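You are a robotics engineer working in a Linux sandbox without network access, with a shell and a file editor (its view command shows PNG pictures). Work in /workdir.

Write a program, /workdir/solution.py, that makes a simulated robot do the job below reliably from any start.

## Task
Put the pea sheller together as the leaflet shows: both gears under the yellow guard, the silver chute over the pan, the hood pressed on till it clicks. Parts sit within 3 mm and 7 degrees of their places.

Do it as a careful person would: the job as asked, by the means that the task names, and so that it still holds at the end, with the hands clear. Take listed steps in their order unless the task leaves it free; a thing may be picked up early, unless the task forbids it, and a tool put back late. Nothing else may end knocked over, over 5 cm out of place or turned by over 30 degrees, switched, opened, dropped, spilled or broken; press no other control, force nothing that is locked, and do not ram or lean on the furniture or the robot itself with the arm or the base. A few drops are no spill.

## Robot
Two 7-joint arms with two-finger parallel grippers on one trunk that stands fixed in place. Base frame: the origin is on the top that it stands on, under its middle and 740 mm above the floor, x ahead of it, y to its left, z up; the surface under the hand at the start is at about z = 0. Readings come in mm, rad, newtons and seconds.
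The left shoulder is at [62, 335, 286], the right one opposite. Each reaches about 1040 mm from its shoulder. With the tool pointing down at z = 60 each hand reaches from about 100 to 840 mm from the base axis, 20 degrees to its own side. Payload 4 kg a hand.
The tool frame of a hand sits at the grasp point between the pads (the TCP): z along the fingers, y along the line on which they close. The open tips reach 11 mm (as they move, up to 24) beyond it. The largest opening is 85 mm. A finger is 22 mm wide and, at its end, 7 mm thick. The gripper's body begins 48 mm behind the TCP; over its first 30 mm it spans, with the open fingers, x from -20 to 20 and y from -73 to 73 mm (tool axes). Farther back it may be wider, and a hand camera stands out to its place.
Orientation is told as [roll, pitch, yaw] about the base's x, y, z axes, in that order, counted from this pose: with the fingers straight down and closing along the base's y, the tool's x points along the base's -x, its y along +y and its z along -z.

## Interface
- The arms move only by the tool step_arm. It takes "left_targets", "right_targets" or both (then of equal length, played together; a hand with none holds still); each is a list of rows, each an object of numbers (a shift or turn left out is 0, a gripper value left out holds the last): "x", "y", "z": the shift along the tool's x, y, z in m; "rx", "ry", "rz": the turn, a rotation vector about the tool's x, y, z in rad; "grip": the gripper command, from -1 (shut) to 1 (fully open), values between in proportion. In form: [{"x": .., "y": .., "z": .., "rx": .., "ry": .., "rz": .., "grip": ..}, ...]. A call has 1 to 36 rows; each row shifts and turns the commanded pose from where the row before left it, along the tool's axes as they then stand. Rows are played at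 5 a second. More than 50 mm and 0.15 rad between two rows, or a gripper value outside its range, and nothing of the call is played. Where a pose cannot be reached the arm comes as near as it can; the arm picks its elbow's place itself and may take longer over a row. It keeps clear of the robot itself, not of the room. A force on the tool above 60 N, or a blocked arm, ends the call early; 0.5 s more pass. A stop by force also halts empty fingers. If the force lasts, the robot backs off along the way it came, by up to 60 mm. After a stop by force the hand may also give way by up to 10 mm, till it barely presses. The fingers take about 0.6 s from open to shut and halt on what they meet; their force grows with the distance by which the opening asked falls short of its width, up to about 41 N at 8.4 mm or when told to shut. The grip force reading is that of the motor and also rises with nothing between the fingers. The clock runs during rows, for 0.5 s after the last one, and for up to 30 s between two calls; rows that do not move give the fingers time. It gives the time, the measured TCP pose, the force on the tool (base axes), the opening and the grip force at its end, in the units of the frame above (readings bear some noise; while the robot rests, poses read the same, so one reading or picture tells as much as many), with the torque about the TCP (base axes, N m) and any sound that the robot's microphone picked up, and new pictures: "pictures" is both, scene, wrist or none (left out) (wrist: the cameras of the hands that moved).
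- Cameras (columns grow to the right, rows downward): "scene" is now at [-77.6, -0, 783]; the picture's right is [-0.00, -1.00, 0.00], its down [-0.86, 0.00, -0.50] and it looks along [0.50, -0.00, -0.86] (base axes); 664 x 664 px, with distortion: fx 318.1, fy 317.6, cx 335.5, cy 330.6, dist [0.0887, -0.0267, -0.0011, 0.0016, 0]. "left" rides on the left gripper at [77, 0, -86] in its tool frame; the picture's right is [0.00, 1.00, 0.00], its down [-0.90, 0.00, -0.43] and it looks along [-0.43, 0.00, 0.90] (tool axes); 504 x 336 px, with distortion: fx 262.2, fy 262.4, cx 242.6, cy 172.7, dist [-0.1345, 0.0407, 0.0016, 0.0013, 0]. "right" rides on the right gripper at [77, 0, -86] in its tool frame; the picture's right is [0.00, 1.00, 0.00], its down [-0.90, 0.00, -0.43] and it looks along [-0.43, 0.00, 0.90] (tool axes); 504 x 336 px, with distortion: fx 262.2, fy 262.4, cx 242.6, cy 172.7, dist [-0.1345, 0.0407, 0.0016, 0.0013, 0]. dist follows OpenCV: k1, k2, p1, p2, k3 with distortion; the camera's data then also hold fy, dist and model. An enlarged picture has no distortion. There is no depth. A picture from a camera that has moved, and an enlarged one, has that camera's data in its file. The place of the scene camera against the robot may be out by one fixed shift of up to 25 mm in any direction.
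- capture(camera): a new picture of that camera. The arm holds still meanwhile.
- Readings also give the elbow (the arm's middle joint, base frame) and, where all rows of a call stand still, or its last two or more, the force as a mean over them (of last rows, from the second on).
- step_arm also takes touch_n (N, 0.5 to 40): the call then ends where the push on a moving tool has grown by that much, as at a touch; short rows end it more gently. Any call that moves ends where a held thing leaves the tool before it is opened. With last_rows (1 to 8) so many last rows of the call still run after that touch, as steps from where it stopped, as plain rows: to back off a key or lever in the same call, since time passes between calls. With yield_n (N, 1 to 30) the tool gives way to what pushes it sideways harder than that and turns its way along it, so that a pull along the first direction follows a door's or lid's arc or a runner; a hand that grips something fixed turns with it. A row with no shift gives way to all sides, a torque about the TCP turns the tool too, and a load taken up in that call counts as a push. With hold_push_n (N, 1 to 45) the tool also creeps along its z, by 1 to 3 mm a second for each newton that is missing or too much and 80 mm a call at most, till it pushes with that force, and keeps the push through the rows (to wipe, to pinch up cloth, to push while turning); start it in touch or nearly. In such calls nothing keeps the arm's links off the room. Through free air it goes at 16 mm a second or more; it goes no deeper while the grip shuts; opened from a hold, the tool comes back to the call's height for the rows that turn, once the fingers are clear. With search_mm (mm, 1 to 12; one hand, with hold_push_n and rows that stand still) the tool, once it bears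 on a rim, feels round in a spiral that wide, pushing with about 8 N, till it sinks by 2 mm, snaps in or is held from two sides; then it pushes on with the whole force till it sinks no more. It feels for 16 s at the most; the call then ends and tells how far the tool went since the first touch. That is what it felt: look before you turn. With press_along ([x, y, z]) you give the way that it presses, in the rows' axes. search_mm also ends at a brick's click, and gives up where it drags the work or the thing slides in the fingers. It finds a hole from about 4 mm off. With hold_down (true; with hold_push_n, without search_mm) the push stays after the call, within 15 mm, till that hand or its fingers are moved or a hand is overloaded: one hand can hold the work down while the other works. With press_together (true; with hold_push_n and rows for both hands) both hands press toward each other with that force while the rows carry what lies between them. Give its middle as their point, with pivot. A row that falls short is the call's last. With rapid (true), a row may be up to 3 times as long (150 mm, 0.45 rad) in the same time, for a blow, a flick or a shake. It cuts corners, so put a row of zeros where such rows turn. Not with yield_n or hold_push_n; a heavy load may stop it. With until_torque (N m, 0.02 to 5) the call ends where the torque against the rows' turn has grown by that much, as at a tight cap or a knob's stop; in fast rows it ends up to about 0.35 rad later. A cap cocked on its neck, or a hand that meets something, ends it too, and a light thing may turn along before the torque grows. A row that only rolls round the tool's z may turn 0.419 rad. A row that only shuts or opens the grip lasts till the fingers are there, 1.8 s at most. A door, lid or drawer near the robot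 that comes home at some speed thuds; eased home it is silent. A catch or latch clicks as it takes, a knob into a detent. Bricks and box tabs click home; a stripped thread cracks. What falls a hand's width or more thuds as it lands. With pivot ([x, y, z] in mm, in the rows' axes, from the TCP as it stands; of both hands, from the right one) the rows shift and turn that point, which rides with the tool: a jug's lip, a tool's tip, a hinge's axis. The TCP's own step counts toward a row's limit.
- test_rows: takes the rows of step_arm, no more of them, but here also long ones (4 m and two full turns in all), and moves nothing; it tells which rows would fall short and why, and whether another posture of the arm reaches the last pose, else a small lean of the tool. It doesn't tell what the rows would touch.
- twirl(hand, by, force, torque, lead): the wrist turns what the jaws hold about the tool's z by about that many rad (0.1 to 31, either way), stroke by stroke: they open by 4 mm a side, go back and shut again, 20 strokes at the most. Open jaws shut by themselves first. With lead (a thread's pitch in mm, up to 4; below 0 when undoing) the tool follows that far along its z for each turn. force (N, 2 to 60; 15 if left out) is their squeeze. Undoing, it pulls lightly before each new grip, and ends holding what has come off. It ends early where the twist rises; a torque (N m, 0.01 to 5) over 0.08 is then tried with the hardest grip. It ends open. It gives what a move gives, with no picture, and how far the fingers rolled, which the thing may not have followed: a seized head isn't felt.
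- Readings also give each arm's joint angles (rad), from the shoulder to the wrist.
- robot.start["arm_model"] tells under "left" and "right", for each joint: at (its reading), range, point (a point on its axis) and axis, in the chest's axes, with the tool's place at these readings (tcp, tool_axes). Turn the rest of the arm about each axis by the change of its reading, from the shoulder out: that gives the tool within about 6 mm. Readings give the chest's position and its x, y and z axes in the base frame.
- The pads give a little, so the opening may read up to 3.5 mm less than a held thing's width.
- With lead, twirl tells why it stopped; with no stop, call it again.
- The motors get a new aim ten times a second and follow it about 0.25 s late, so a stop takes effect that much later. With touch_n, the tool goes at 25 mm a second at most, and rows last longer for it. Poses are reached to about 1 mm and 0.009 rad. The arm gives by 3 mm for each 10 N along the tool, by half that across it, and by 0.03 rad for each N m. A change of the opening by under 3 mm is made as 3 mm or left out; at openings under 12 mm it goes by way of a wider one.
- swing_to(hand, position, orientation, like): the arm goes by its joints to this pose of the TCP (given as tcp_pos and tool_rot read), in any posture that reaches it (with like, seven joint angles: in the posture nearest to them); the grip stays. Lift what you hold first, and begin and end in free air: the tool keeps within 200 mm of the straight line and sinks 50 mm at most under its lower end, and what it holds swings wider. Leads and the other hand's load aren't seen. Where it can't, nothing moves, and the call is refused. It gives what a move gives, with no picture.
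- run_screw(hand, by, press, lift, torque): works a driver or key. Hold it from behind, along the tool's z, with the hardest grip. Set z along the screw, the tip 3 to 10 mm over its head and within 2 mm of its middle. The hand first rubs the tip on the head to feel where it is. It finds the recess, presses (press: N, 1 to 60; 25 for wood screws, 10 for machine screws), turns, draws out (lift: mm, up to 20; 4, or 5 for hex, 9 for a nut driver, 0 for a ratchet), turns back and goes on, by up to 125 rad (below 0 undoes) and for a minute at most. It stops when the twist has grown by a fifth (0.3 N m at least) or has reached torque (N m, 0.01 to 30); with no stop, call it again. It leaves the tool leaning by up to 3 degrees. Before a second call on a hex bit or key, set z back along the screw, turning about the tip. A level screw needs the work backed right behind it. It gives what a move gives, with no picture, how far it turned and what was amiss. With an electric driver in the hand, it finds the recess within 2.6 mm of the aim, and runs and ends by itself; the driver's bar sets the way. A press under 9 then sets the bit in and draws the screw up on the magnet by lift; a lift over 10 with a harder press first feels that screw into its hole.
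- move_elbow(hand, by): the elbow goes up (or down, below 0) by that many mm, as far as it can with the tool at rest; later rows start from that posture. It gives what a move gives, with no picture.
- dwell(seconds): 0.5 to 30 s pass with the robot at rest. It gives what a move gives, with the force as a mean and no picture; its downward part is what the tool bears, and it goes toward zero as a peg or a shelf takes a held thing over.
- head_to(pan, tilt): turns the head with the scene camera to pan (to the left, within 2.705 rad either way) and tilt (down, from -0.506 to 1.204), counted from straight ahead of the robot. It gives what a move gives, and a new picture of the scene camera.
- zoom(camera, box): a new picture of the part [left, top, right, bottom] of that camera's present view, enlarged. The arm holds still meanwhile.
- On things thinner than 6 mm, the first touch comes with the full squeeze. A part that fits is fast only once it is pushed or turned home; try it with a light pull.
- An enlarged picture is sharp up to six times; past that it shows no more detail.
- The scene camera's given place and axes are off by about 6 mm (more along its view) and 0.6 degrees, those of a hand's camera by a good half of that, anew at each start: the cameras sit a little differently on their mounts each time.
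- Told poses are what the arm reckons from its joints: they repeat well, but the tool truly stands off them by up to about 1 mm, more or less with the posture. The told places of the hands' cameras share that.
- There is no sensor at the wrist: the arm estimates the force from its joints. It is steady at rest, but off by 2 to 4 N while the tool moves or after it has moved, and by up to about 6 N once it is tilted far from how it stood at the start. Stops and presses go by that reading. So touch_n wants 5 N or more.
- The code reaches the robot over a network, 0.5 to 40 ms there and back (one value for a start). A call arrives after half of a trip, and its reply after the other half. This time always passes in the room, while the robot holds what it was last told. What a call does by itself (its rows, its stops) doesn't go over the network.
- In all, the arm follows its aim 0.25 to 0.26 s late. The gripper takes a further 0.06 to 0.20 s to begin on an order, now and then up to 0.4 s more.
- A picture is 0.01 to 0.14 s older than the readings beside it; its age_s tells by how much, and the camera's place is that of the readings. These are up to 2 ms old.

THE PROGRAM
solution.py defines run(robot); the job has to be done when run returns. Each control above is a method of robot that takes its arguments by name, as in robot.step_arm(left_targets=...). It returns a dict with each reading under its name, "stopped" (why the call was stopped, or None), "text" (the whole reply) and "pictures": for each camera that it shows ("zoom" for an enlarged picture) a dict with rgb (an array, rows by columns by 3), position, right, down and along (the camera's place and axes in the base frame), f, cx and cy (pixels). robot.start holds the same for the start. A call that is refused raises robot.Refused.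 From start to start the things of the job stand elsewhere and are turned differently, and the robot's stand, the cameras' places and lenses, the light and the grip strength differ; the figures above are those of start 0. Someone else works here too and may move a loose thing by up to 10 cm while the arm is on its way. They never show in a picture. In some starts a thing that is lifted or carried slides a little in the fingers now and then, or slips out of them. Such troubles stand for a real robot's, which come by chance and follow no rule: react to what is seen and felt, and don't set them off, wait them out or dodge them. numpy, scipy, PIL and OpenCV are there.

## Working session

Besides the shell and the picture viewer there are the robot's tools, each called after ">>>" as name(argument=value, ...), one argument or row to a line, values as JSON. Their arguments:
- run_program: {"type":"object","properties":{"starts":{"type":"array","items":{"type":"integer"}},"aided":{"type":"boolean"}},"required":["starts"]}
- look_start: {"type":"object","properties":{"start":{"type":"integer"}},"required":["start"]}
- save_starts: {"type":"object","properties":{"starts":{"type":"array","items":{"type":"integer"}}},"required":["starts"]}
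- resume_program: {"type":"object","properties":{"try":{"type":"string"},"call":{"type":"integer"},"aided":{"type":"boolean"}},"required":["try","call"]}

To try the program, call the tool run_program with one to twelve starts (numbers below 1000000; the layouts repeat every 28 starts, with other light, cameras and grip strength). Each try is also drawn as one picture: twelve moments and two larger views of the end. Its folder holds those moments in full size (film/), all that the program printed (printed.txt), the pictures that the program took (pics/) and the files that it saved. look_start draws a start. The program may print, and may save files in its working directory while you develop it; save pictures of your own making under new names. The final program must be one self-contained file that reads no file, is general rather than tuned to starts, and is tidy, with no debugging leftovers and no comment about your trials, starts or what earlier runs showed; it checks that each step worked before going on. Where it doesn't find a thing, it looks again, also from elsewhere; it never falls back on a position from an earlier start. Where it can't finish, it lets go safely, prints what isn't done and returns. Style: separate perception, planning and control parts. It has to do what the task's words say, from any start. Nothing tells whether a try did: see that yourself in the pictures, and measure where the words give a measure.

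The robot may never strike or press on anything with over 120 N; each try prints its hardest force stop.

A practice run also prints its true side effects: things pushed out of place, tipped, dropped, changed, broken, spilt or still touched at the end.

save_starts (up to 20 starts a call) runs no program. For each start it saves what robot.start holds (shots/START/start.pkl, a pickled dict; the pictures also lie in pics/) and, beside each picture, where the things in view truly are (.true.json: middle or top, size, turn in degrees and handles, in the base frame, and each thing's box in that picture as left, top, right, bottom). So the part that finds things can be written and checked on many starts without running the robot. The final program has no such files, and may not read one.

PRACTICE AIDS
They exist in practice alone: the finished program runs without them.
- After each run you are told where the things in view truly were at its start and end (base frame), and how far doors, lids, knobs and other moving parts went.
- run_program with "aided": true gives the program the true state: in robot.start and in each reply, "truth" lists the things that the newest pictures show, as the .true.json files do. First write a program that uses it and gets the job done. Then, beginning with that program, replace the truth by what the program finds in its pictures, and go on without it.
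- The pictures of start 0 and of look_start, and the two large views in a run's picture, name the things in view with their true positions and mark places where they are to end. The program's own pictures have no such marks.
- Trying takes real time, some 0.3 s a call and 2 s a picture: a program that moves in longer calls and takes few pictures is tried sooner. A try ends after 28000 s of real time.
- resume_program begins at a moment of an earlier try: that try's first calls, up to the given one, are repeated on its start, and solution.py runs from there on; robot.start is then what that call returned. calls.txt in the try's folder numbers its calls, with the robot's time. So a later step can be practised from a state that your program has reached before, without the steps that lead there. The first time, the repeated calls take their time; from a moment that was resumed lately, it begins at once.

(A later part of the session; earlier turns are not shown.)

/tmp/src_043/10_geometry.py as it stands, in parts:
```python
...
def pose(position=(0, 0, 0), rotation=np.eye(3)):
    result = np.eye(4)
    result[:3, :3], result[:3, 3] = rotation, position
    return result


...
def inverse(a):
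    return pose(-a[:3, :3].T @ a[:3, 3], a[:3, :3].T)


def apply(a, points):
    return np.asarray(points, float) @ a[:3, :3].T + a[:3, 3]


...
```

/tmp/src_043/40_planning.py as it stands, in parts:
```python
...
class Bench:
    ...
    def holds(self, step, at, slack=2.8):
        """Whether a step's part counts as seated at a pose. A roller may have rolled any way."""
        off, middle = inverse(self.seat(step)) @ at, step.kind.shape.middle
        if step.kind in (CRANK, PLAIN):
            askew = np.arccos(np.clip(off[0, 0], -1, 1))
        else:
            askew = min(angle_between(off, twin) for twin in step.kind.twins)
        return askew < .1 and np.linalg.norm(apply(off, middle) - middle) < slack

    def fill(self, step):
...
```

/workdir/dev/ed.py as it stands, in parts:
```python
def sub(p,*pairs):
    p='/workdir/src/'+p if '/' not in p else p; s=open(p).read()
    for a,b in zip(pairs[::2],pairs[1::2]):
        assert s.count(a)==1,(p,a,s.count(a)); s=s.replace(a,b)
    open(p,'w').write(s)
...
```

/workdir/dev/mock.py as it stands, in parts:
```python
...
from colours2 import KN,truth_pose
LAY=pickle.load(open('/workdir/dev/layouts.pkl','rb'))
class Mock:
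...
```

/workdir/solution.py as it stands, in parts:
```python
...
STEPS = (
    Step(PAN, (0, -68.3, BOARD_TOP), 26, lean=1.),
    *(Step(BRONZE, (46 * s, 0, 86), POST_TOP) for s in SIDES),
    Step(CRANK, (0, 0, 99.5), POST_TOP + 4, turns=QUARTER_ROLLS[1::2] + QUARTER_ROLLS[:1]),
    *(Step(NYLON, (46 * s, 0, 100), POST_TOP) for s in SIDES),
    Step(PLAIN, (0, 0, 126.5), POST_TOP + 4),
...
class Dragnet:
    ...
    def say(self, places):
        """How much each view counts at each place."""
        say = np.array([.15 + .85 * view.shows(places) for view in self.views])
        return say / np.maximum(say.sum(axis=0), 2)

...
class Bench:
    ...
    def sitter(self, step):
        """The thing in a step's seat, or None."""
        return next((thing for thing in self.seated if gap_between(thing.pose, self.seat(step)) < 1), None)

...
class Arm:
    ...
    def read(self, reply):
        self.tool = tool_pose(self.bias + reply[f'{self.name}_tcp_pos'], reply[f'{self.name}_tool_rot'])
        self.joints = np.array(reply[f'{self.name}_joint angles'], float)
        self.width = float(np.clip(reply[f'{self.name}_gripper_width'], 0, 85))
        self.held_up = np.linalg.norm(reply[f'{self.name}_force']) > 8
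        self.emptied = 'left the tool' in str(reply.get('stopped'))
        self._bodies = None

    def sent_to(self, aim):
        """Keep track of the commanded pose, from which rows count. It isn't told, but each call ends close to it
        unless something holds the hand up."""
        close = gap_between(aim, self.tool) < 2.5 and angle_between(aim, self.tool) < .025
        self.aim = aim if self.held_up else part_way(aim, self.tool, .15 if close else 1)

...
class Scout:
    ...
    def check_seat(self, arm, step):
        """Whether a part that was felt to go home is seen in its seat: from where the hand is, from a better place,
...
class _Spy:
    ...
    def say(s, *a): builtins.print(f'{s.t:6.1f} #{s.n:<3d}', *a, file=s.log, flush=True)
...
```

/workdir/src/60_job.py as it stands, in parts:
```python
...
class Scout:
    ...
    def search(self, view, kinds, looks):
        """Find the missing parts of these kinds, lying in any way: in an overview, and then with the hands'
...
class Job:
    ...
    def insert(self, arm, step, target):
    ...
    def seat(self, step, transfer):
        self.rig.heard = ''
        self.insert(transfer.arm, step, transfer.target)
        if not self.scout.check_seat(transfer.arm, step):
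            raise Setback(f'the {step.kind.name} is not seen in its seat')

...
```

View /tmp/m.png

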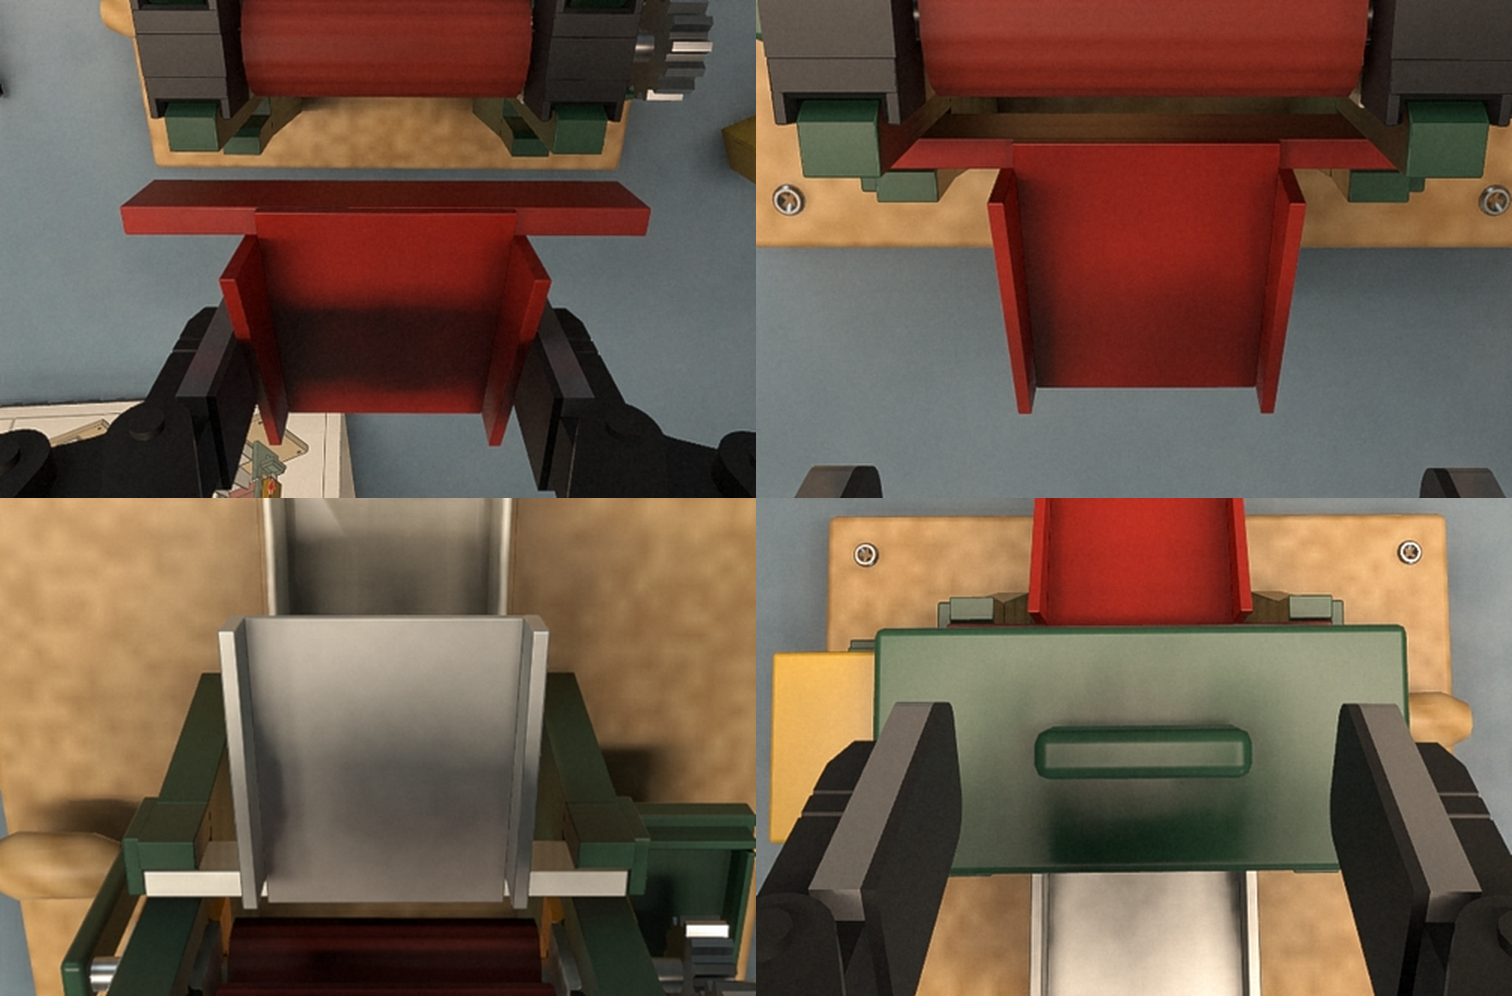

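```bash
cd /workdir; cat > dev/t46.py <<'E'
import glob,re,collections,sys
import numpy as np
num=lambda s:np.array([float(x) for x in re.findall(r'-?\d+\.?\d*(?:e-?\d+)?',s)])
low=collections.defaultdict(list); seat=collections.defaultdict(list)
for f in sorted(glob.glob('runs/*/log.txt')):
    if int(f[5:8])<int(sys.argv[1]): continue
    for l in open(f):
        m=re.search(r'lower (.*?) True (.*)',l)
        if m: low[m[1]].append((num(m[2])[2],f[5:-8]))
        m=re.search(r'locate_seated (.*?) (\d\.\d\d) shown .* off (.*)',l)
        if m: seat[m[1]].append((num(m[3])[2],f[5:-8]))
for name,t in (('lower',low),('seated',seat)):
    print(name)
    for k,v in t.items():
        z=np.array([a for a,_ in v]); v.sort()
        print(f'  {k:16s} n={len(z):3d} med {np.median(z):5.2f} sd {1.48*np.median(abs(z-np.median(z))):.2f} min {z.min():5.2f} top',[(a,b) for a,b in v[-4:]])
E
python dev/t46.py 25 | sed 's/np.float64//g'; grep -h "Setback" runs/044*/log.txt | cut -c1-150; grep -c Setback runs/044*/log.txt
```

```text
lower
  feed chute       n= 25 med  0.50 sd 0.28 min -2.08 top [((0.83), '043_start294'), ((0.92), '044_start310'), ((0.97), '044_start306'), ((1.08), '043_start295')]
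  gear guard       n= 25 med  0.24 sd 0.34 min -0.47 top [((0.58), '043_start301'), ((0.66), '043_start295'), ((0.67), '043_start303'), ((2.4), '043_start299')]
  hood             n= 25 med -0.99 sd 0.50 min -2.12 top [((-0.51), '044_start315'), ((-0.44), '043_start299'), ((0.17), '043_start298'), ((2.23), '044_start304')]
  pea pan          n= 24 med  0.25 sd 0.40 min -0.36 top [((0.77), '043_start303'), ((0.81), '044_start311'), ((0.85), '043_start297'), ((1.07), '043_start293')]
  bronze bearing   n= 48 med  0.26 sd 0.29 min -0.25 top [((0.79), '044_start307'), ((0.81), '044_start311'), ((1.06), '044_start306'), ((1.47), '044_start304')]
  crank roller     n= 25 med  0.34 sd 0.50 min -0.72 top [((0.88), '044_start315'), ((0.91), '043_start297'), ((0.94), '044_start310'), ((1.0), '043_start293')]
  nylon bearing    n= 48 med -0.20 sd 0.57 min -0.87 top [((0.49), '044_start305'), ((0.5), '044_start311'), ((0.59), '043_start297'), ((0.61), '043_start294')]
  plain roller     n= 24 med  0.17 sd 0.51 min -0.31 top [((0.7), '043_start301'), ((0.92), '044_start304'), ((0.94), '043_start297'), ((1.15), '043_start299')]
  pressure block   n= 48 med  4.61 sd 0.53 min  3.79 top [((5.28), '043_start295'), ((5.37), '043_start300'), ((5.49), '044_start313'), ((5.6), '043_start302')]
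  hull chute       n= 24 med  0.46 sd 0.33 min -1.04 top [((0.85), '044_start308'), ((0.94), '044_start311'), ((1.43), '043_start297'), ((2.42), '044_start309')]
seated
  hull chute       n= 75 med -1.00 sd 0.46 min -2.11 top [((-0.1), '043_start297'), ((2.63), '044_start309'), ((3.41), '036_start263'), ((4.62), '036_start263')]
  feed chute       n= 75 med -0.84 sd 0.27 min -1.35 top [((0.14), '042_start291'), ((0.2), '036_start266'), ((0.36), '030_start244'), ((0.52), '042_start291')]
  gear guard       n= 75 med  0.21 sd 0.49 min -0.97 top [((1.29), '031_start255'), ((1.49), '028_start222'), ((4.21), '042_start291'), ((5.7), '042_start291')]
  hood             n= 73 med -0.54 sd 0.55 min -1.63 top [((0.67), '031_start253'), ((0.72), '041_start291'), ((0.76), '042_start291'), ((0.98), '044_start309')]
  pea pan          n= 95 med -0.09 sd 0.31 min -0.65 top [((0.68), '044_start315'), ((0.73), '031_start255'), ((0.83), '036_start266'), ((0.87), '043_start293')]
  bronze bearing   n=183 med  0.34 sd 0.31 min -0.89 top [((1.05), '031_start253'), ((1.07), '037_start17'), ((1.08), '030_start247'), ((1.28), '030_start246')]
  crank roller     n= 92 med  0.22 sd 0.36 min -0.74 top [((0.76), '031_start254'), ((0.76), '044_start314'), ((3.11), '043_start298'), ((3.12), '043_start298')]
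  nylon bearing    n=172 med  0.94 sd 0.52 min -0.07 top [((1.65), '036_start265'), ((1.73), '030_start244'), ((1.86), '030_start243'), ((2.0), '036_start270')]
  plain roller     n= 83 med  0.02 sd 0.31 min -0.57 top [((0.59), '043_start292'), ((0.65), '044_start315'), ((1.02), '029_start234'), ((1.19), '029_start228')]
  pressure block   n=160 med -0.17 sd 0.42 min -1.17 top [((0.69), '029_start228'), ((0.74), '044_start308'), ((0.85), '043_start297'), ((0.88), '029_start233')]
  91.3 #56  PRINT Setback: the pea pan is not seen in the fingers.
 108.4 #72  PRINT Setback: the bronze bearing slipped out of the fingers.
 365.2 #153 PRINT Setback: the bronze bearing slipped out of the fingers.
 693.1 #343 PRINT Setback: the pressure block slipped out of the fingers.
 285.7 #165 PRINT Setback: the plain roller sits badly in the fingers.
 450.1 #276 PRINT Setback: the feed chute slipped out of the fingers.
  86.4 #53  PRINT Setback: the pea pan slipped out of the fingers.
 450.6 #278 PRINT Setback: the gear guard slipped out of the fingers.
 604.6 #371 PRINT Setback: the gear guard is not where it was seen.
  84.9 #53  PRINT Setback: the pea pan slipped out of the fingers.
 198.3 #128 PRINT Setback: the crank roller slipped out of the fingers.
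 273.4 #185 PRINT Setback: the nylon bearing slipped out of the fingers.
  75.7 #52  PRINT Setback: the fingers touched something at the pea pan.
 427.7 #275 PRINT Setback: the hull chute slipped out of the fingers.
 253.4 #135 PRINT Setback: the fingers did not close on the bronze bearing.
 638.8 #382 PRINT Setback: the hood slipped out of the fingers.
 169.0 #110 PRINT Setback: the crank roller slipped out of the fingers.
 197.9 #127 PRINT Setback: the fingers did not close on the crank roller.
runs/044_start304/log.txt:1
runs/044_start305/log.txt:0
runs/044_start306/log.txt:0
runs/044_start307/log.txt:0
runs/044_start308/log.txt:3
runs/044_start309/log.txt:2
runs/044_start310/log.txt:3
runs/044_start311/log.txt:3
runs/044_start312/log.txt:2
runs/044_start313/log.txt:2
runs/044_start314/log.txt:0
runs/044_start315/log.txt:2
```

```bash
cd /workdir; awk '/==== 9/,/==== 10/' runs/036_start263/log.txt | cut -c1-170 | grep -v "test:\|EXTRA\|swing" | head -70; grep -B14 "lower gear guard True .* 2.4 \]" runs/043_start299/log.txt | cut -c1-170;  grep -B12 -A22 "lower hood True .* 2.23\]" runs/044_start304/log.txt | cut -c1-170
```

```text
 332.4 #216 fit ==== 9 hull chute
 336.0 #219    travel left True to [409.17  89.47 521.81] off [-0.19  0.88 -0.71] 0.3 w 26.4
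 344.0 #222    travel right True to [121.2   88.62 117.23] off [-0.87  0.31 -0.23] 0.2 w 78.8
 344.0 #223    locate_afresh hull chute 0.85 shown 1.00 at [120.24  87.11  17.75]  moved 1.8 turned 0
 344.0 #224 pick right hull chute final=True pinch 0 lean 0 skew 0.0 open 78
 345.8 #225    travel right True to [120.26  87.09 102.23] off [ 0.38 -0.25 -0.53] 0.1 w 78.8
 349.3 #226    feel True off [-0.02  0.15 -0.13] F [0.  1.1 1.2]
 351.7 #228    travel right True to [120.34  87.13  52.4 ] off [ 0.  -0.2 -0.1] 0.0 w 56.0
 351.7 #228    pick width 56.0/56 q [ 1.14  0.68 -0.41  1.92  0.45  0.64  0.33]
 355.5 #230    travel right True to [489.78  23.97 188.54] off [0.16 0.07 0.06] 0.2 w 56.0
 355.5 #231    locate_held hull chute 0.89 shown 0.69 at [489.7   23.5  180.73]  slid [-0.26 -0.24 -1.62] [-0.03  0.94  0.07]
 355.5 #231    refine frame 0.52 [-0.09  1.13  0.04] [ 0.   -0.02  0.04]
 357.9 #232    travel right True to [490.04  24.65 176.91] off [ 0.66 -0.24 -0.61] 0.2 w 56.0
 362.2 #233    STOP stopped in row 19 (right hand): the force on the tool changed by as much as was asked; the commanded pose now lies on the row's line, as far along as 
 362.2 #233    feel False off [ 0.16  0.36 13.89] F [-0.7  2.5 -0.3]
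 363.5 #234    STOP stopped in row 4 (right hand): the force on the tool changed by as much as was asked; the commanded pose now lies on the row's line, as far along as t
 363.5 #234    feel False off [ 0.76  0.16 10.69] F [-0.3  2.   0.6]
 381.6 #236    probe at [489.5   24.41 115.2 ]
 399.4 #238    probe at [488.7   25.61 111.8 ]
 399.4 #238 release 
 402.5 #240    travel right True to [488.7   25.61 207.8 ] off [-0.1 -0.1  0.1] 0.1 w 64.8
 402.5 #241    locate_seated hull chute 0.87 shown 0.95 at [488.91  24.44 108.67]  off [-0.87  0.4   4.62]
 402.5 #241 face 
 408.3 #243    travel right True to [477.14  32.87 217.48] off [-0.24  0.13 -0.28] 0.2 w 64.8
 408.3 #244    locate_seated hull chute 0.85 shown 0.90 at [488.69  22.74 107.47]  off [-1.09 -1.3   3.41]
 408.3 #244 PRINT Setback: the hull chute is caught above its seat.
 408.3 #244 recover 
 408.3 #244 survey 
 416.7 #246    travel right True to [409.2  -89.49 521.71] off [-0.61 -0.11 -0.11] 0.3 w 64.8
 418.7 #251    overview None
 418.7 #251    locate_near frame 0.68 shown 0.76 at [489.21 -54.89  73.9 ]  moved 0.5
 418.7 #251    discover_leaflet [828.34 292.91   0.01] 0.06 
 418.7 #251    discover missing {}
 418.7 #251    discover missing {}
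 424.5 #254    travel left True to [487.51  35.06 206.18] off [-1.43  0.1  -1.38] 0.5 w 78.1
 424.5 #255    locate astray 0.93 shown 0.90 moved 2.8
 424.5 #256 pick left hull chute final=True pinch 0 lean 7 skew 0.0 open 78
 425.7 #257    travel left True to [489.43  35.01 191.91] off [-1.15  0.34 -0.51] 0.2 w 78.1
 429.2 #258    feel True off [-1.55  1.15 -0.51] F [ 0.2 -1.   0.5]
 432.2 #260    travel left True to [489.48  27.65 142.7 ] off [-1.   0.4 -0.7] 0.4 w 56.0
 432.2 #260    pick width 56.0/56 q [ 0.41  0.64 -0.24  1.54  0.06  0.92  0.95]
 434.0 #262    travel left True to [489.78  23.97 188.54] off [-1.1   1.18 -0.44] 0.2 w 56.0
 434.0 #263    locate_held hull chute 0.88 shown 0.93 at [488.6   23.66 178.52]  slid [1.46 0.14 0.1 ] [-0.16 -0.15  0.11]
 434.0 #263    refine frame 0.48 [ 0.13 -0.22  0.1 ] [-0.01  0.03  0.01]
 436.6 #264    travel left True to [489.85  25.5  178.63] off [-1.13  0.56 -1.23] 0.3 w 56.0
 440.6 #265    STOP stopped in row 17 (left hand): the force on the tool changed by as much as was asked; the commanded pose now lies on the row's line, as far along as t
 440.6 #265    feel False off [-0.43  0.76 15.27] F [-0.3  0.6  1.2]
 442.2 #266    feel True off [-0.43  0.26  0.27] F [ 0.  -0.1  1.5]
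 442.2 #266 release 
 445.6 #268    travel left True to [489.42  25.76 208.9 ] off [-0.3 -0.4  0.7] 0.4 w 64.8
 445.6 #269    locate_seated hull chute 0.92 shown 0.87 at [489.13  24.86 102.53]  off [-0.66  0.84 -1.53]
 445.6 #269 fit ==== 10 feed chute
 511.6 #314    travel left True to [175.66  36.71  98.6 ] off [0.  0.2 0.3] 0.0 w 42.1
 511.6 #314    pick width 42.1/41.7 q [ 0.89  0.41 -0.39  2.22  0.29  0.56 -1.27]
 518.7 #316    travel left True to [418.89 -29.75 228.31] off [ 0.08 -0.64 -0.31] 0.3 w 42.1
 518.7 #317    locate_held gear guard 0.91 shown 0.69 at [420.03 -30.31 192.11]  slid [-0.62 -0.07 -0.6 ] [ 0.11  0.45 -0.03]
 518.7 #317    refine frame 0.70 [0.2  0.78 0.26] [0.03 0.02 0.04]
 521.7 #318    travel left True to [417.69 -29.82 217.7 ] off [ 0.65 -0.16 -0.2 ] 0.2 w 42.1
 526.7 #319    STOP stopped in row 21 (left hand): the force on the tool changed by as much as was asked; the commanded pose now lies on the row's line, as far along as t
 526.7 #319    EXTRA {'stopped in row 21 (left hand)': "the force on the tool changed by as much as was asked; the commanded pose now lies on the row's line, as far along
 526.7 #319    feel False off [ 0.85 -0.26  5.6 ] F [-0.6  1.4  1. ]
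 527.7 #320    feel True off [ 0.75 -0.26  5.6 ] F [-0.8  3.7  9.9]
 544.4 #321    EXTRA {'the left tool went since the first touch': [0.6, 0.7, -2.0]}
 544.4 #321 swing left [ 0.32  0.78 -0.84  1.51  0.62  1.13  1.85]
 545.2 #322    swing [ 0.32  0.78 -0.84  1.51  0.62  1.13  1.85]
 545.2 #322    probe at [419.04 -29.78 148.1 ]
 545.2 #322    lower gear guard True [1.35 0.04 2.4 ]
 523.1 #332    travel left True to [666.6   87.16 132.2 ] off [ 0.4   1.11 -1.4 ] 0.2 w 31.9
 523.1 #333    locate_afresh hood 0.82 shown 1.00 at [668.2   87.83  15.5 ]  moved 1.7 turned 0
 523.1 #334 pick left hood final=True pinch 0 lean 0 skew 0.0 open 32
 524.7 #335    travel left True to [668.2   87.83 117.2 ] off [ 0.6   0.35 -0.8 ] 0.2 w 32.5
 528.2 #336    feel True off [ 0.6   0.15 -1.3 ] F [-0.8  0.1  2.9]
 530.7 #338    travel left True to [668.7   87.98  66.  ] off [ 0.3  0.  -0.6] 0.0 w 9.9
 530.7 #338    pick width 9.9/10.1 q [ 0.31  1.06 -0.17  0.91  0.16  1.19  0.09]
 534.1 #340    travel left True to [490.52 -31.22 203.5 ] off [ 0.18 -0.2  -0.6 ] 0.2 w 9.9
 534.1 #341    locate_held hood 0.73 shown 0.69 at [488.58 -31.64 175.67]  slid [-1.9   0.11  0.51] [0.03 1.24 0.19]
 534.1 #341    refine frame 0.70 [ 0.13  0.45 -0.11] [-0.02 -0.02  0.07]
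 536.7 #342    travel left True to [493.34 -31.09 193.97] off [ 0.48 -0.03 -0.47] 0.3 w 9.9
 538.0 #343    feel True off [-1.02 -0.63  3.23] F [-4.1  2.   7.4]
 538.0 #343    lower hood True [-1.02 -0.63  2.23]
 538.0 #343 release 
 541.3 #345    travel left True to [492.32 -31.72 244.7 ] off [-0.2  0.1 -0.4] 0.0 w 18.0
 541.3 #346    locate_seated hood 0.79 shown 0.86 at [490.75 -31.57 154.1 ]  off [ 0.18 -0.3  -1.2 ]
 541.3 #346 press_home 
 544.0 #349    travel left True to [490.49 -31.2  219.8 ] off [ 0.32  0.48 -0.1 ] 0.2 w 0.0
 546.5 #350    feel True off [ 0.52 -0.52  3.1 ] F [-2.   1.4  6.5]
 549.5 #351    press (15,) at [491.02 -31.72 194.8 ] F [-2.6  2.7 15.2]
 552.4 #352    press (25,) at [491.02 -31.72 194.6 ] F [-5.2  5.  25.8]
 555.3 #353    press (35,) at [491.02 -31.82 194.4 ] F [-7.5  6.9 34.6]
 558.2 #354    EXTRA {'heard': 'snap'}
 558.2 #354    press (45,) at [490.42 -31.22 193.5 ] F [-10.8   9.6  45.5]
 560.1 #355    travel left False to [490.42 -31.22 278.5 ] off [  0.6  -0.3 -27.7] 0.2 w 0.0
 561.3 #356 PRINT The pea sheller is put together, and its hood has clicked.
 565.6 #358    travel left True to [409.17  89.57 521.92] off [-0.75 -1.19  0.38] 0.4 w 50.5
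 565.6 #358 swing left [ 0.27  0.12 -0.42  1.09  0.08  1.65  1.51]
 567.4 #359    swing [ 0.06  0.1  -0.04  1.1   0.01  1.65  1.57]
 567.4 #359 END cpu 80
```

```bash
cd /workdir; cp -r src /tmp/src_044; python - <<'E'
import sys; sys.path.insert(0,'/workdir/dev')
from ed import *
sub('40_planning.py','''        """Whether a step's part counts as seated at a pose. A roller may have rolled any way."""
        off, middle = inverse(self.seat(step)) @ at, step.kind.shape.middle
''','''        """Whether a step's part counts as seated at a pose. A roller may have rolled any way. A part that goes
        through a throat can jam in it just short of its seat, so it may hardly stand higher."""
        off, middle = inverse(self.seat(step)) @ at, step.kind.shape.middle
        shift = apply(off, middle) - middle
''')
sub('40_planning.py','''        return askew < .1 and np.linalg.norm(apply(off, middle) - middle) < slack
''','''        return askew < .1 and np.linalg.norm(shift) < slack and (shift[2] < 1 or not step.throat)
''')
E
sh dev/build.sh debug "('044_start309',9)" 10; sed -n 1,200p dev/debug.py | grep -n "LAST\|RESUME"; cat dev/build.sh
```

```text
3142 solution.py
174:    if RESUME:
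175:        folder, index = RESUME; now = robot.start; spy.start = pickle.load(open(f'/workdir/runs/{folder}/start.pkl', 'rb'))
185:    if LAST is not None:
186:        fit2 = Job.fit; Job.fit = lambda j, step: fit2(j, step) if STEPS.index(step) <= LAST else None
# build.sh [debug [RESUME [LAST]]]
cd /workdir; cat src/*.py > solution.py
if [ -n "$1" ]; then printf "\nRESUME = ${2:-None}\nLAST = ${3:-None}\nDROPS = ${DROPS:-0}\nMISPLACE = ${MISPLACE:-0}\n" >> solution.py; cat dev/debug.py >> solution.py; fi
python -c "import ast;ast.parse(open('/workdir/solution.py').read())" && wc -l solution.py
```

>>> resume_program(
  try="044_start309",
  call=230,
)

```text
start 309: the program ran to its end; ended at 652 s after 159 calls; force stops 0; side effects: none; picture: runs/045_start309/film.png
truly, at the start (base frame, mm): pea pan middle [307.0, 151.0, 17.0], turned -75.0 degrees; bronze bearing middle [342.0, -256.0, 7.0], turned -114.0 degrees; bronze bearing middle [132.0, -28.0, 7.0], turned -97.0 degrees; nylon bearing middle [228.0, -53.0, 13.0], turned -55.0 degrees; nylon bearing middle [525.0, -154.0, 13.0], turned 42.0 degrees; pressure block middle [139.0, -80.0, 10.0], turned -132.0 degrees; pressure block middle [284.0, -212.0, 10.0], turned -53.0 degrees; crank roller middle [675.0, -226.0, 11.0], turned 9.0 degrees; plain roller middle [543.0, -40.0, 13.0], turned -113.0 degrees; feed chute middle [62.0, -175.0, 23.0], turned -11.0 degrees; hull chute middle [28.0, 128.0, 18.0], turned 117.0 degrees; gear guard middle [196.0, 30.0, 38.0], turned 116.0 degrees; roller hood middle [851.0, -21.0, 16.0], turned 87.0 degrees; leaflet middle [621.0, 311.0, 133.0], turned 4.0 degrees
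truly, at the end (base frame, mm): pea pan middle [390.0, -99.0, 35.0], turned 0.0 degrees; bronze bearing middle [344.0, -30.0, 93.0], turned 180.0 degrees; bronze bearing middle [436.0, -30.0, 93.0], turned -180.0 degrees; nylon bearing middle [344.0, -30.0, 113.0], turned 0.0 degrees; nylon bearing middle [436.0, -30.0, 113.0], turned 0.0 degrees; pressure block middle [436.0, -30.0, 137.0], turned -180.0 degrees; pressure block middle [344.0, -30.0, 137.0], turned 0.0 degrees; crank roller middle [407.0, -30.0, 74.0], turned 0.0 degrees; plain roller middle [382.0, -30.0, 126.0], turned 0.0 degrees; feed chute middle [389.0, -85.0, 107.0], turned 0.0 degrees; hull chute middle [390.0, 25.0, 102.0], turned 0.0 degrees; gear guard middle [196.0, 30.0, 38.0], turned 116.0 degrees; roller hood middle [851.0, -21.0, 16.0], turned 87.0 degrees
```

```bash
cd /workdir; awk '/==== 9/,/==== 10/' runs/045_start309/log.txt | cut -c1-170 | grep -v "test:\|EXTRA\|swing" | head -70
```

```text
 376.2 #231 fit ==== 9 hull chute
 379.2 #234    travel left True to [409.06  89.73 521.97] off [ 0.4  -0.81  1.23] 0.2 w 26.5
 387.9 #237    travel right True to [ 28.51 129.49 117.23] off [1.7  2.19 0.47] 0.3 w 78.0
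 387.9 #238    locate_afresh hull chute 0.94 shown 1.00 at [ 28.4  127.53  17.75]  moved 1.9 turned 0
 387.9 #239 pick right hull chute final=True pinch 0 lean 0 skew 0.0 open 78
 389.2 #240    travel right True to [ 28.42 127.54 102.23] off [ 0.49 -0.26 -0.33] 0.4 w 78.0
 392.7 #241    feel True off [-0.31  0.14 -0.03] F [-1.9  0.2  0.5]
 395.2 #243    travel right True to [ 29.21 127.68  52.  ] off [ 0.8  0.8 -0.3] 0.0 w 55.9
 395.2 #243    pick width 55.9/56 q [ 1.42  0.72 -0.33  1.79  0.34  0.68 -1.46]
 400.4 #245    travel right True to [390.46  25.04 188.68] off [ 0.45 -1.36 -0.18] 0.3 w 55.9
 400.4 #246    locate_held hull chute 0.91 shown 0.93 at [390.8   24.22 178.78]  slid [-1.48  0.16  0.21] [-0.14 -3.32  0.08]
 400.4 #246    refine frame 0.52 [ 0.02 -0.5   0.21] [-0.04  0.03 -0.09]
 402.4 #247    travel right True to [390.55  25.16 178.93] off [ 0.31 -1.04 -0.43] 0.3 w 55.9
 405.1 #248    feel True off [ 0.01 -0.74  0.07] F [-1.8 -0.2  1. ]
 406.1 #249    feel True off [ 0.22 -0.98 -0.43] F [-2.3  1.  -0.7]
 407.8 #250    STOP stopped in row 6 (right hand): the force on the tool changed by as much as was asked; the commanded pose now lies on the row's line, as far along as t
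 407.8 #250    feel False off [ 0.62 -0.48 14.87] F [-1.2  0.5 -1.2]
 409.3 #251    feel True off [-0.18 -0.48  0.47] F [-1.7  0.3  0.5]
 409.3 #251    lower hull chute True [-0.19  0.16 -0.53]
 409.3 #251 release 
 412.2 #253    travel right True to [390.36  25.31 209.4 ] off [0.4 0.1 0.1] 0.5 w 64.7
 412.2 #254    locate_seated hull chute 0.94 shown 0.88 at [389.88  25.57 103.08]  off [-0.59  0.47 -1.11]
 412.2 #254 fit ==== 10 feed chute
```

```bash
cd /workdir; sed -n 150,200p dev/debug.py
```

```text
    if DROPS:
        # DROPS = (chance, most, radius about the frame, earliest steps to choose from)
        rng = np.random.default_rng(int(sum(robot.start['left_tcp_pos']) * 10 + robot.start['pictures']['scene']['f'] * 100)); play = Rig.play; plan = {}; jobs = []; init = Job.__init__
        Job.__init__ = lambda j, r: (init(j, r), jobs.append(j))[0]; first = rng.choice(DROPS[3])
        def dropping(rig, arm, poses, **o):
            b = jobs[0].bench
            if arm.load and (len(DROPS) < 5 or arm.load.kind in (BRONZE, NYLON, PRESSURE)) and not o and arm.load not in plan and len(b.seated) >= first and gap_between(poses[-1], arm.aim) > 60 and sum(plan.values()) < DROPS[1]:
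                near = [k for k, p in enumerate(poses[:33]) if np.linalg.norm((p - b.frame.pose)[:2, 3]) < DROPS[2]]
                plan[arm.load] = bool(near) and rng.random() < DROPS[0]
                if plan[arm.load]:
                    k = max(0, rng.choice(near) - 1); rows = rig.rows(arm.aim, poses[:k + 3]); rows[k]['grip'] = min(1., (arm.load.width + 8) / 42.5 - 1)
                    rig.call('step_arm', **{arm.name + '_targets': rows}); arm.sent_to(poses[:k + 3][-1])
                    spy.say('PRINT', 'PROVOKED', arm.load.kind.name[:6], (poses[k] - b.frame.pose)[:3, 3].round())
                    rig.set_jaws(arm, max(arm.load.width - arm.load.kind.squeeze, .3)); return False
            return play(rig, arm, poses, **o)
        Rig.play = dropping
    if MISPLACE:
        lower = Job.lower; todo = dict(MISPLACE)
        def lowered(j, arm, step, tool):
            shift = todo.pop(STEPS.index(step), None)
            if shift is None: return lower(j, arm, step, tool)
            way = j.bench.frame.pose[:3, :2] @ shift; j.rig.travel(arm, [shifted(arm.tool, way)], 10)
            j.rig.feel(arm, shifted(tool, way), 3.5, 8); spy.say('PRINT', 'MISPLACED', step.kind.name, (arm.tool - tool)[:3, 3]); return True
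        Job.lower = lowered
    if RESUME:
        folder, index = RESUME; now = robot.start; spy.start = pickle.load(open(f'/workdir/runs/{folder}/start.pkl', 'rb'))
        def prepare(j):
            spy.n, frame, j.bench.loose, j.bench.seated, ground, j.scout.cameras.errors = next(_load(f'/workdir/runs/{folder}/state{index}.pkl'))
            j.bench.frame, j.bench.ground = Body(frame.shape, frame.pose), list(ground)
            j.scout.calibrated = list(j.arms)
            for a, b in zip(j.arms, j.scout.cameras.errors.pop('bias', np.zeros((2, 3)))): a.correct(b)
            j.rig.call('step_arm', left_targets=[{'x': 0.}])
            for a in j.arms: a.sent_to(a.tool)
        Job.prepare = prepare; fit = Job.fit
        Job.fit = lambda j, step: fit(j, step) if STEPS.index(step) >= index else None
    if LAST is not None:
        fit2 = Job.fit; Job.fit = lambda j, step: fit2(j, step) if STEPS.index(step) <= LAST else None
    try: _run(spy)
    except Exception:
        spy.say(traceback.format_exc()); builtins.print(traceback.format_exc()[-400:])
    spy.say('END cpu', round(time.process_time()))
```

```bash
cd /workdir; sh dev/build.sh debug "('044_start309',10)"; python - <<'E'
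s=open('/workdir/solution.py').read()
old="            for a in j.arms: a.sent_to(a.tool)\n"
assert s.count(old)==1
s=s.replace(old,old+"            j.bench.seated.remove(j.bench.sitter(STEPS[9])); spy.say('CHECK', j.scout.check_seat(j.arms[1], STEPS[9]), j.arms[1].name)\n")
open('/workdir/solution.py','w').write(s)
E
```

```text
3142 solution.py
```

>>> resume_program(
  try="044_start309",
  call=254,
)

```text
start 309: the program ran to its end; ended at 568 s after 82 calls; force stops 0; side effects: none; picture: runs/046_start309/film.png
truly, at the start (base frame, mm): pea pan middle [307.0, 151.0, 17.0], turned -75.0 degrees; bronze bearing middle [342.0, -256.0, 7.0], turned -114.0 degrees; bronze bearing middle [132.0, -28.0, 7.0], turned -97.0 degrees; nylon bearing middle [228.0, -53.0, 13.0], turned -55.0 degrees; nylon bearing middle [525.0, -154.0, 13.0], turned 42.0 degrees; pressure block middle [139.0, -80.0, 10.0], turned -132.0 degrees; pressure block middle [284.0, -212.0, 10.0], turned -53.0 degrees; crank roller middle [675.0, -226.0, 11.0], turned 9.0 degrees; plain roller middle [543.0, -40.0, 13.0], turned -113.0 degrees; feed chute middle [62.0, -175.0, 23.0], turned -11.0 degrees; hull chute middle [28.0, 128.0, 18.0], turned 117.0 degrees; gear guard middle [196.0, 30.0, 38.0], turned 116.0 degrees; roller hood middle [851.0, -21.0, 16.0], turned 87.0 degrees; leaflet middle [621.0, 311.0, 133.0], turned 4.0 degrees
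truly, at the end (base frame, mm): pea pan middle [390.0, -99.0, 35.0], turned 0.0 degrees; bronze bearing middle [344.0, -30.0, 93.0], turned 180.0 degrees; bronze bearing middle [436.0, -30.0, 93.0], turned -180.0 degrees; nylon bearing middle [344.0, -30.0, 113.0], turned 0.0 degrees; nylon bearing middle [436.0, -30.0, 113.0], turned 0.0 degrees; pressure block middle [436.0, -30.0, 137.0], turned -180.0 degrees; pressure block middle [344.0, -30.0, 137.0], turned 0.0 degrees; crank roller middle [407.0, -30.0, 74.0], turned 0.0 degrees; plain roller middle [382.0, -30.0, 126.0], turned 0.0 degrees; feed chute middle [391.0, -85.0, 107.0], turned 0.0 degrees; hull chute middle [390.0, 25.0, 102.0], turned 0.0 degrees; gear guard middle [319.0, -30.0, 110.0], turned 0.0 degrees; roller hood middle [390.0, -30.0, 154.0], turned -180.0 degrees
```

```bash
cd /workdir; cut -c1-170 runs/046_start309/log.txt | grep -v "test:\|EXTRA\|swing" | head -50
```

```text
 431.0 #256    locate_seated hull chute 0.94 shown 0.88 at [390.74  25.62 103.14]  off [ 0.27  0.52 -1.06]
 431.0 #256 CHECK True right
 431.0 #256 fit ==== 10 feed chute
 440.3 #259    travel right True to [409.26 -89.32 521.99] off [ 0.25 -2.5  -0.39] 0.2 w 64.0
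 448.0 #262    travel left True to [  65.94 -156.06  126.31] off [-0.38 -0.33  0.09] 0.1 w 78.0
 448.0 #263    locate_afresh feed chute 0.90 shown 1.00 at [  62.7  -174.69   22.8 ]  moved 1.0 turned 0
 455.4 #270    travel left True to [  62.73 -174.54  126.23] off [-0.56 -0.54  0.67] 0.2 w 78.0
 455.4 #271    locate_afresh feed chute 0.80 shown 1.00 at [  62.31 -175.2    22.8 ]  moved 0.6 turned 0
 455.4 #272 pick left feed chute final=True pinch 0 lean 0 skew 0.0 open 78
 456.8 #273    travel left True to [  62.34 -175.05  111.23] off [-0.07  0.37  0.17] 0.0 w 78.0
 460.6 #274    feel True off [-0.47  0.47 -0.33] F [-0.2 -1.5  1. ]
 463.5 #276    travel left True to [  61.67 -175.68   62.2 ] off [-0.3  0.   0.8] 0.0 w 55.9
 463.5 #276    pick width 55.9/56 q [ 1.82  0.76  0.41  1.63 -0.38  0.82 -2.63]
 467.4 #278    travel left True to [390.43 -83.47 197.58] off [ 0.04  0.08 -0.28] 0.1 w 55.9
 467.4 #279    locate_held feed chute 0.84 shown 0.89 at [390.31 -83.64 183.84]  slid [-0.48 -0.11  0.02] [-0.14 -0.96  0.03]
 467.4 #279    refine frame 0.44 [-0.12  0.08 -0.07] [ 0.05 -0.   -0.  ]
 471.0 #280    travel left True to [390.62 -83.59 187.6 ] off [-0.03  0.1  -0.2 ] 0.2 w 55.9
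 473.7 #281    feel True off [-1.13 -0.4  -0.5 ] F [ 0.6 -0.8  1.5]
 474.7 #282    feel True off [-0.89 -0.54 -0.8 ] F [-0.8 -0.7  0.9]
 476.6 #283    feel True off [-0.49 -0.24  1.  ] F [-0.3 -1.8  3.9]
 476.6 #283    lower feed chute True [ 0.47  0.1  -0.  ]
 476.6 #283 release 
 479.5 #285    travel left True to [391.1  -83.49 218.6 ] off [ 0.3  0.  -0.5] 0.0 w 64.7
 479.5 #286    locate_seated feed chute 0.71 shown 0.86 at [391.01 -84.35 108.29]  off [ 0.56 -0.74 -0.85]
 479.5 #286 fit ==== 11 gear guard
 488.4 #289    travel left True to [409.06  89.73 521.97] off [ 0.53 -0.31 -0.17] 0.1 w 64.7
 494.1 #291    travel right True to [196.93  30.58 163.84] off [ 0.48  0.6  -1.04] 0.2 w 64.0
 494.1 #292    locate_afresh gear guard 0.93 shown 1.00 at [197.62  29.6   37.35]  moved 1.2 turned 179
 494.1 #293 pick right gear guard final=True pinch 0 lean 0 skew 0.0 open 64
 495.7 #294    travel right True to [197.62  29.6  148.84] off [ 0.09  0.28 -0.14] 0.3 w 64.0
 499.2 #295    feel True off [ 0.29  0.28 -1.04] F [-1.6 -0.3  1.5]
 501.7 #297    travel right True to [198.01  30.08  98.  ] off [ 0.3  0.4 -0.4] 0.1 w 42.1
 501.7 #297    pick width 42.1/41.7 q [ 0.89  0.53 -0.43  2.    0.35  0.68  0.47]
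 506.9 #299    travel right True to [318.71 -29.18 228.15] off [ 0.8  -0.14 -0.25] 0.2 w 42.1
 506.9 #300    locate_held gear guard 0.91 shown 0.83 at [319.21 -28.86 193.11]  slid [-0.37 -1.12 -1.71] [ 1.01  0.09 -0.26]
 506.9 #300    refine frame 0.54 [ 0.02 -0.59  0.18] [ 0.01 -0.01 -0.04]
 509.8 #301    travel right True to [319.2  -29.03 216.45] off [ 0.39 -0.74 -0.15] 0.3 w 42.1
 514.5 #302    feel True off [0.59 0.26 1.55] F [-2.8 -0.7  5.5]
 514.5 #302    lower gear guard True [0.59 0.26 0.55]
 514.5 #302 release 
 518.3 #304    travel right True to [319.8  -28.76 248.  ] off [ 0.2  0.6 -0.6] 0.1 w 50.4
 518.3 #305    locate_seated gear guard 0.90 shown 0.48 at [319.45 -28.85 109.87]  off [0.7  0.3  0.21]
 518.3 #305 fit ==== 12 hood
 523.7 #308    travel right True to [788.23 -15.99 118.53] off [0.47 0.82 0.07] 0.1 w 66.3
 523.7 #309    locate_afresh hood 0.66 shown 1.00 at [852.74 -19.61  15.5 ]  moved 7.2 turned 0
 523.7 #310 pick right hood final=True pinch 1 lean 33 skew 0.0 open 66
 525.4 #311    travel right True to [803.53 -16.83 105.95] off [-0.24  1.06 -0.85] 0.3 w 66.3
 528.9 #312    feel True off [-0.02  1.27 -0.95] F [-1.8 -0.2 -1.8]
 531.4 #314    travel right True to [844.4  -17.96  67.1 ] off [ 0.1  0.9 -0.7] 0.2 w 43.9
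 531.4 #314    pick width 43.9/44 q [ 0.51  1.23  0.11  0.67  0.27  0.77 -0.7 ]
```

```bash
cd /workdir; sh dev/build.sh; sed -n 1,60p dev/debug.py | grep -n "cases\|_load" ; ls dev | tr '\n' ' '; cat dev/mockall.sh; grep -n "^SURE\|^CLEAR" src/*.py
```

```text
2947 solution.py
17:    def persistent_load(self, p):
37:def _load(path):
45:        s.log, s.cases, s.calls = open('log.txt', 'w'), open('cases.pkl', 'wb'), open('calls.pkl', 'wb')
48:    def case(s, *a): _P(s.cases).dump(_plain(a)); s.cases.flush()
astray.py base.py bench.py benchall.sh both.sh build.sh cases.py collect.py colours.pkl colours.py colours2.py debug.py ed.py eng.py exp8.py fit_frame.py fit_misc.py fit_parts.py frameP.pkl frameP2.pkl frameP3.pkl inner.py kin.py layouts.pkl layouts.py lib.py list_hard.py mock.py mockall.sh mont.py odd.py odd.sh partsP.pkl refit.py replay.py rerun.py show.py show2.py slips.py slips2.py stats.py stress.py stress.sh sum.py t1.py t10.py t11.py t12.py t13.py t14.py t15.py t16.py t17.py t18.py t19.py t2.py t20.py t21.py t22.py t23.py t24.py t25.py t26.py t27.py t28.py t29.py t3.py t30.py t31.py t32.py t33.py t34.py t35.py t36.py t37.py t38.py t39.py t4.py t40.py t41.py t42.py t43.py t44.py t45.py t46.py t47.py t5.py t6.py t6.sh t7.py t8.py t9.py t_blob.py t_leaf.py t_leaf2.py t_survey.py track.py tri.py try_astray.py why.py export OMP_NUM_THREADS=1 OPENBLAS_NUM_THREADS=1; cd /workdir/dev
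(python mock.py "${1:-range(0,28,2)}" > /tmp/a.txt 2>&1 & python mock.py "${2:-range(1,28,2)}" > /tmp/b.txt 2>&1; wait); cat /tmp/a.txt /tmp/b.txt | sort -n -s -k1,1
src/30_perception.py:7:SURE = .5       # the score from which a sighting counts
src/30_perception.py:8:CLEAR = .63     # and from which there is no need to look for a better one
```

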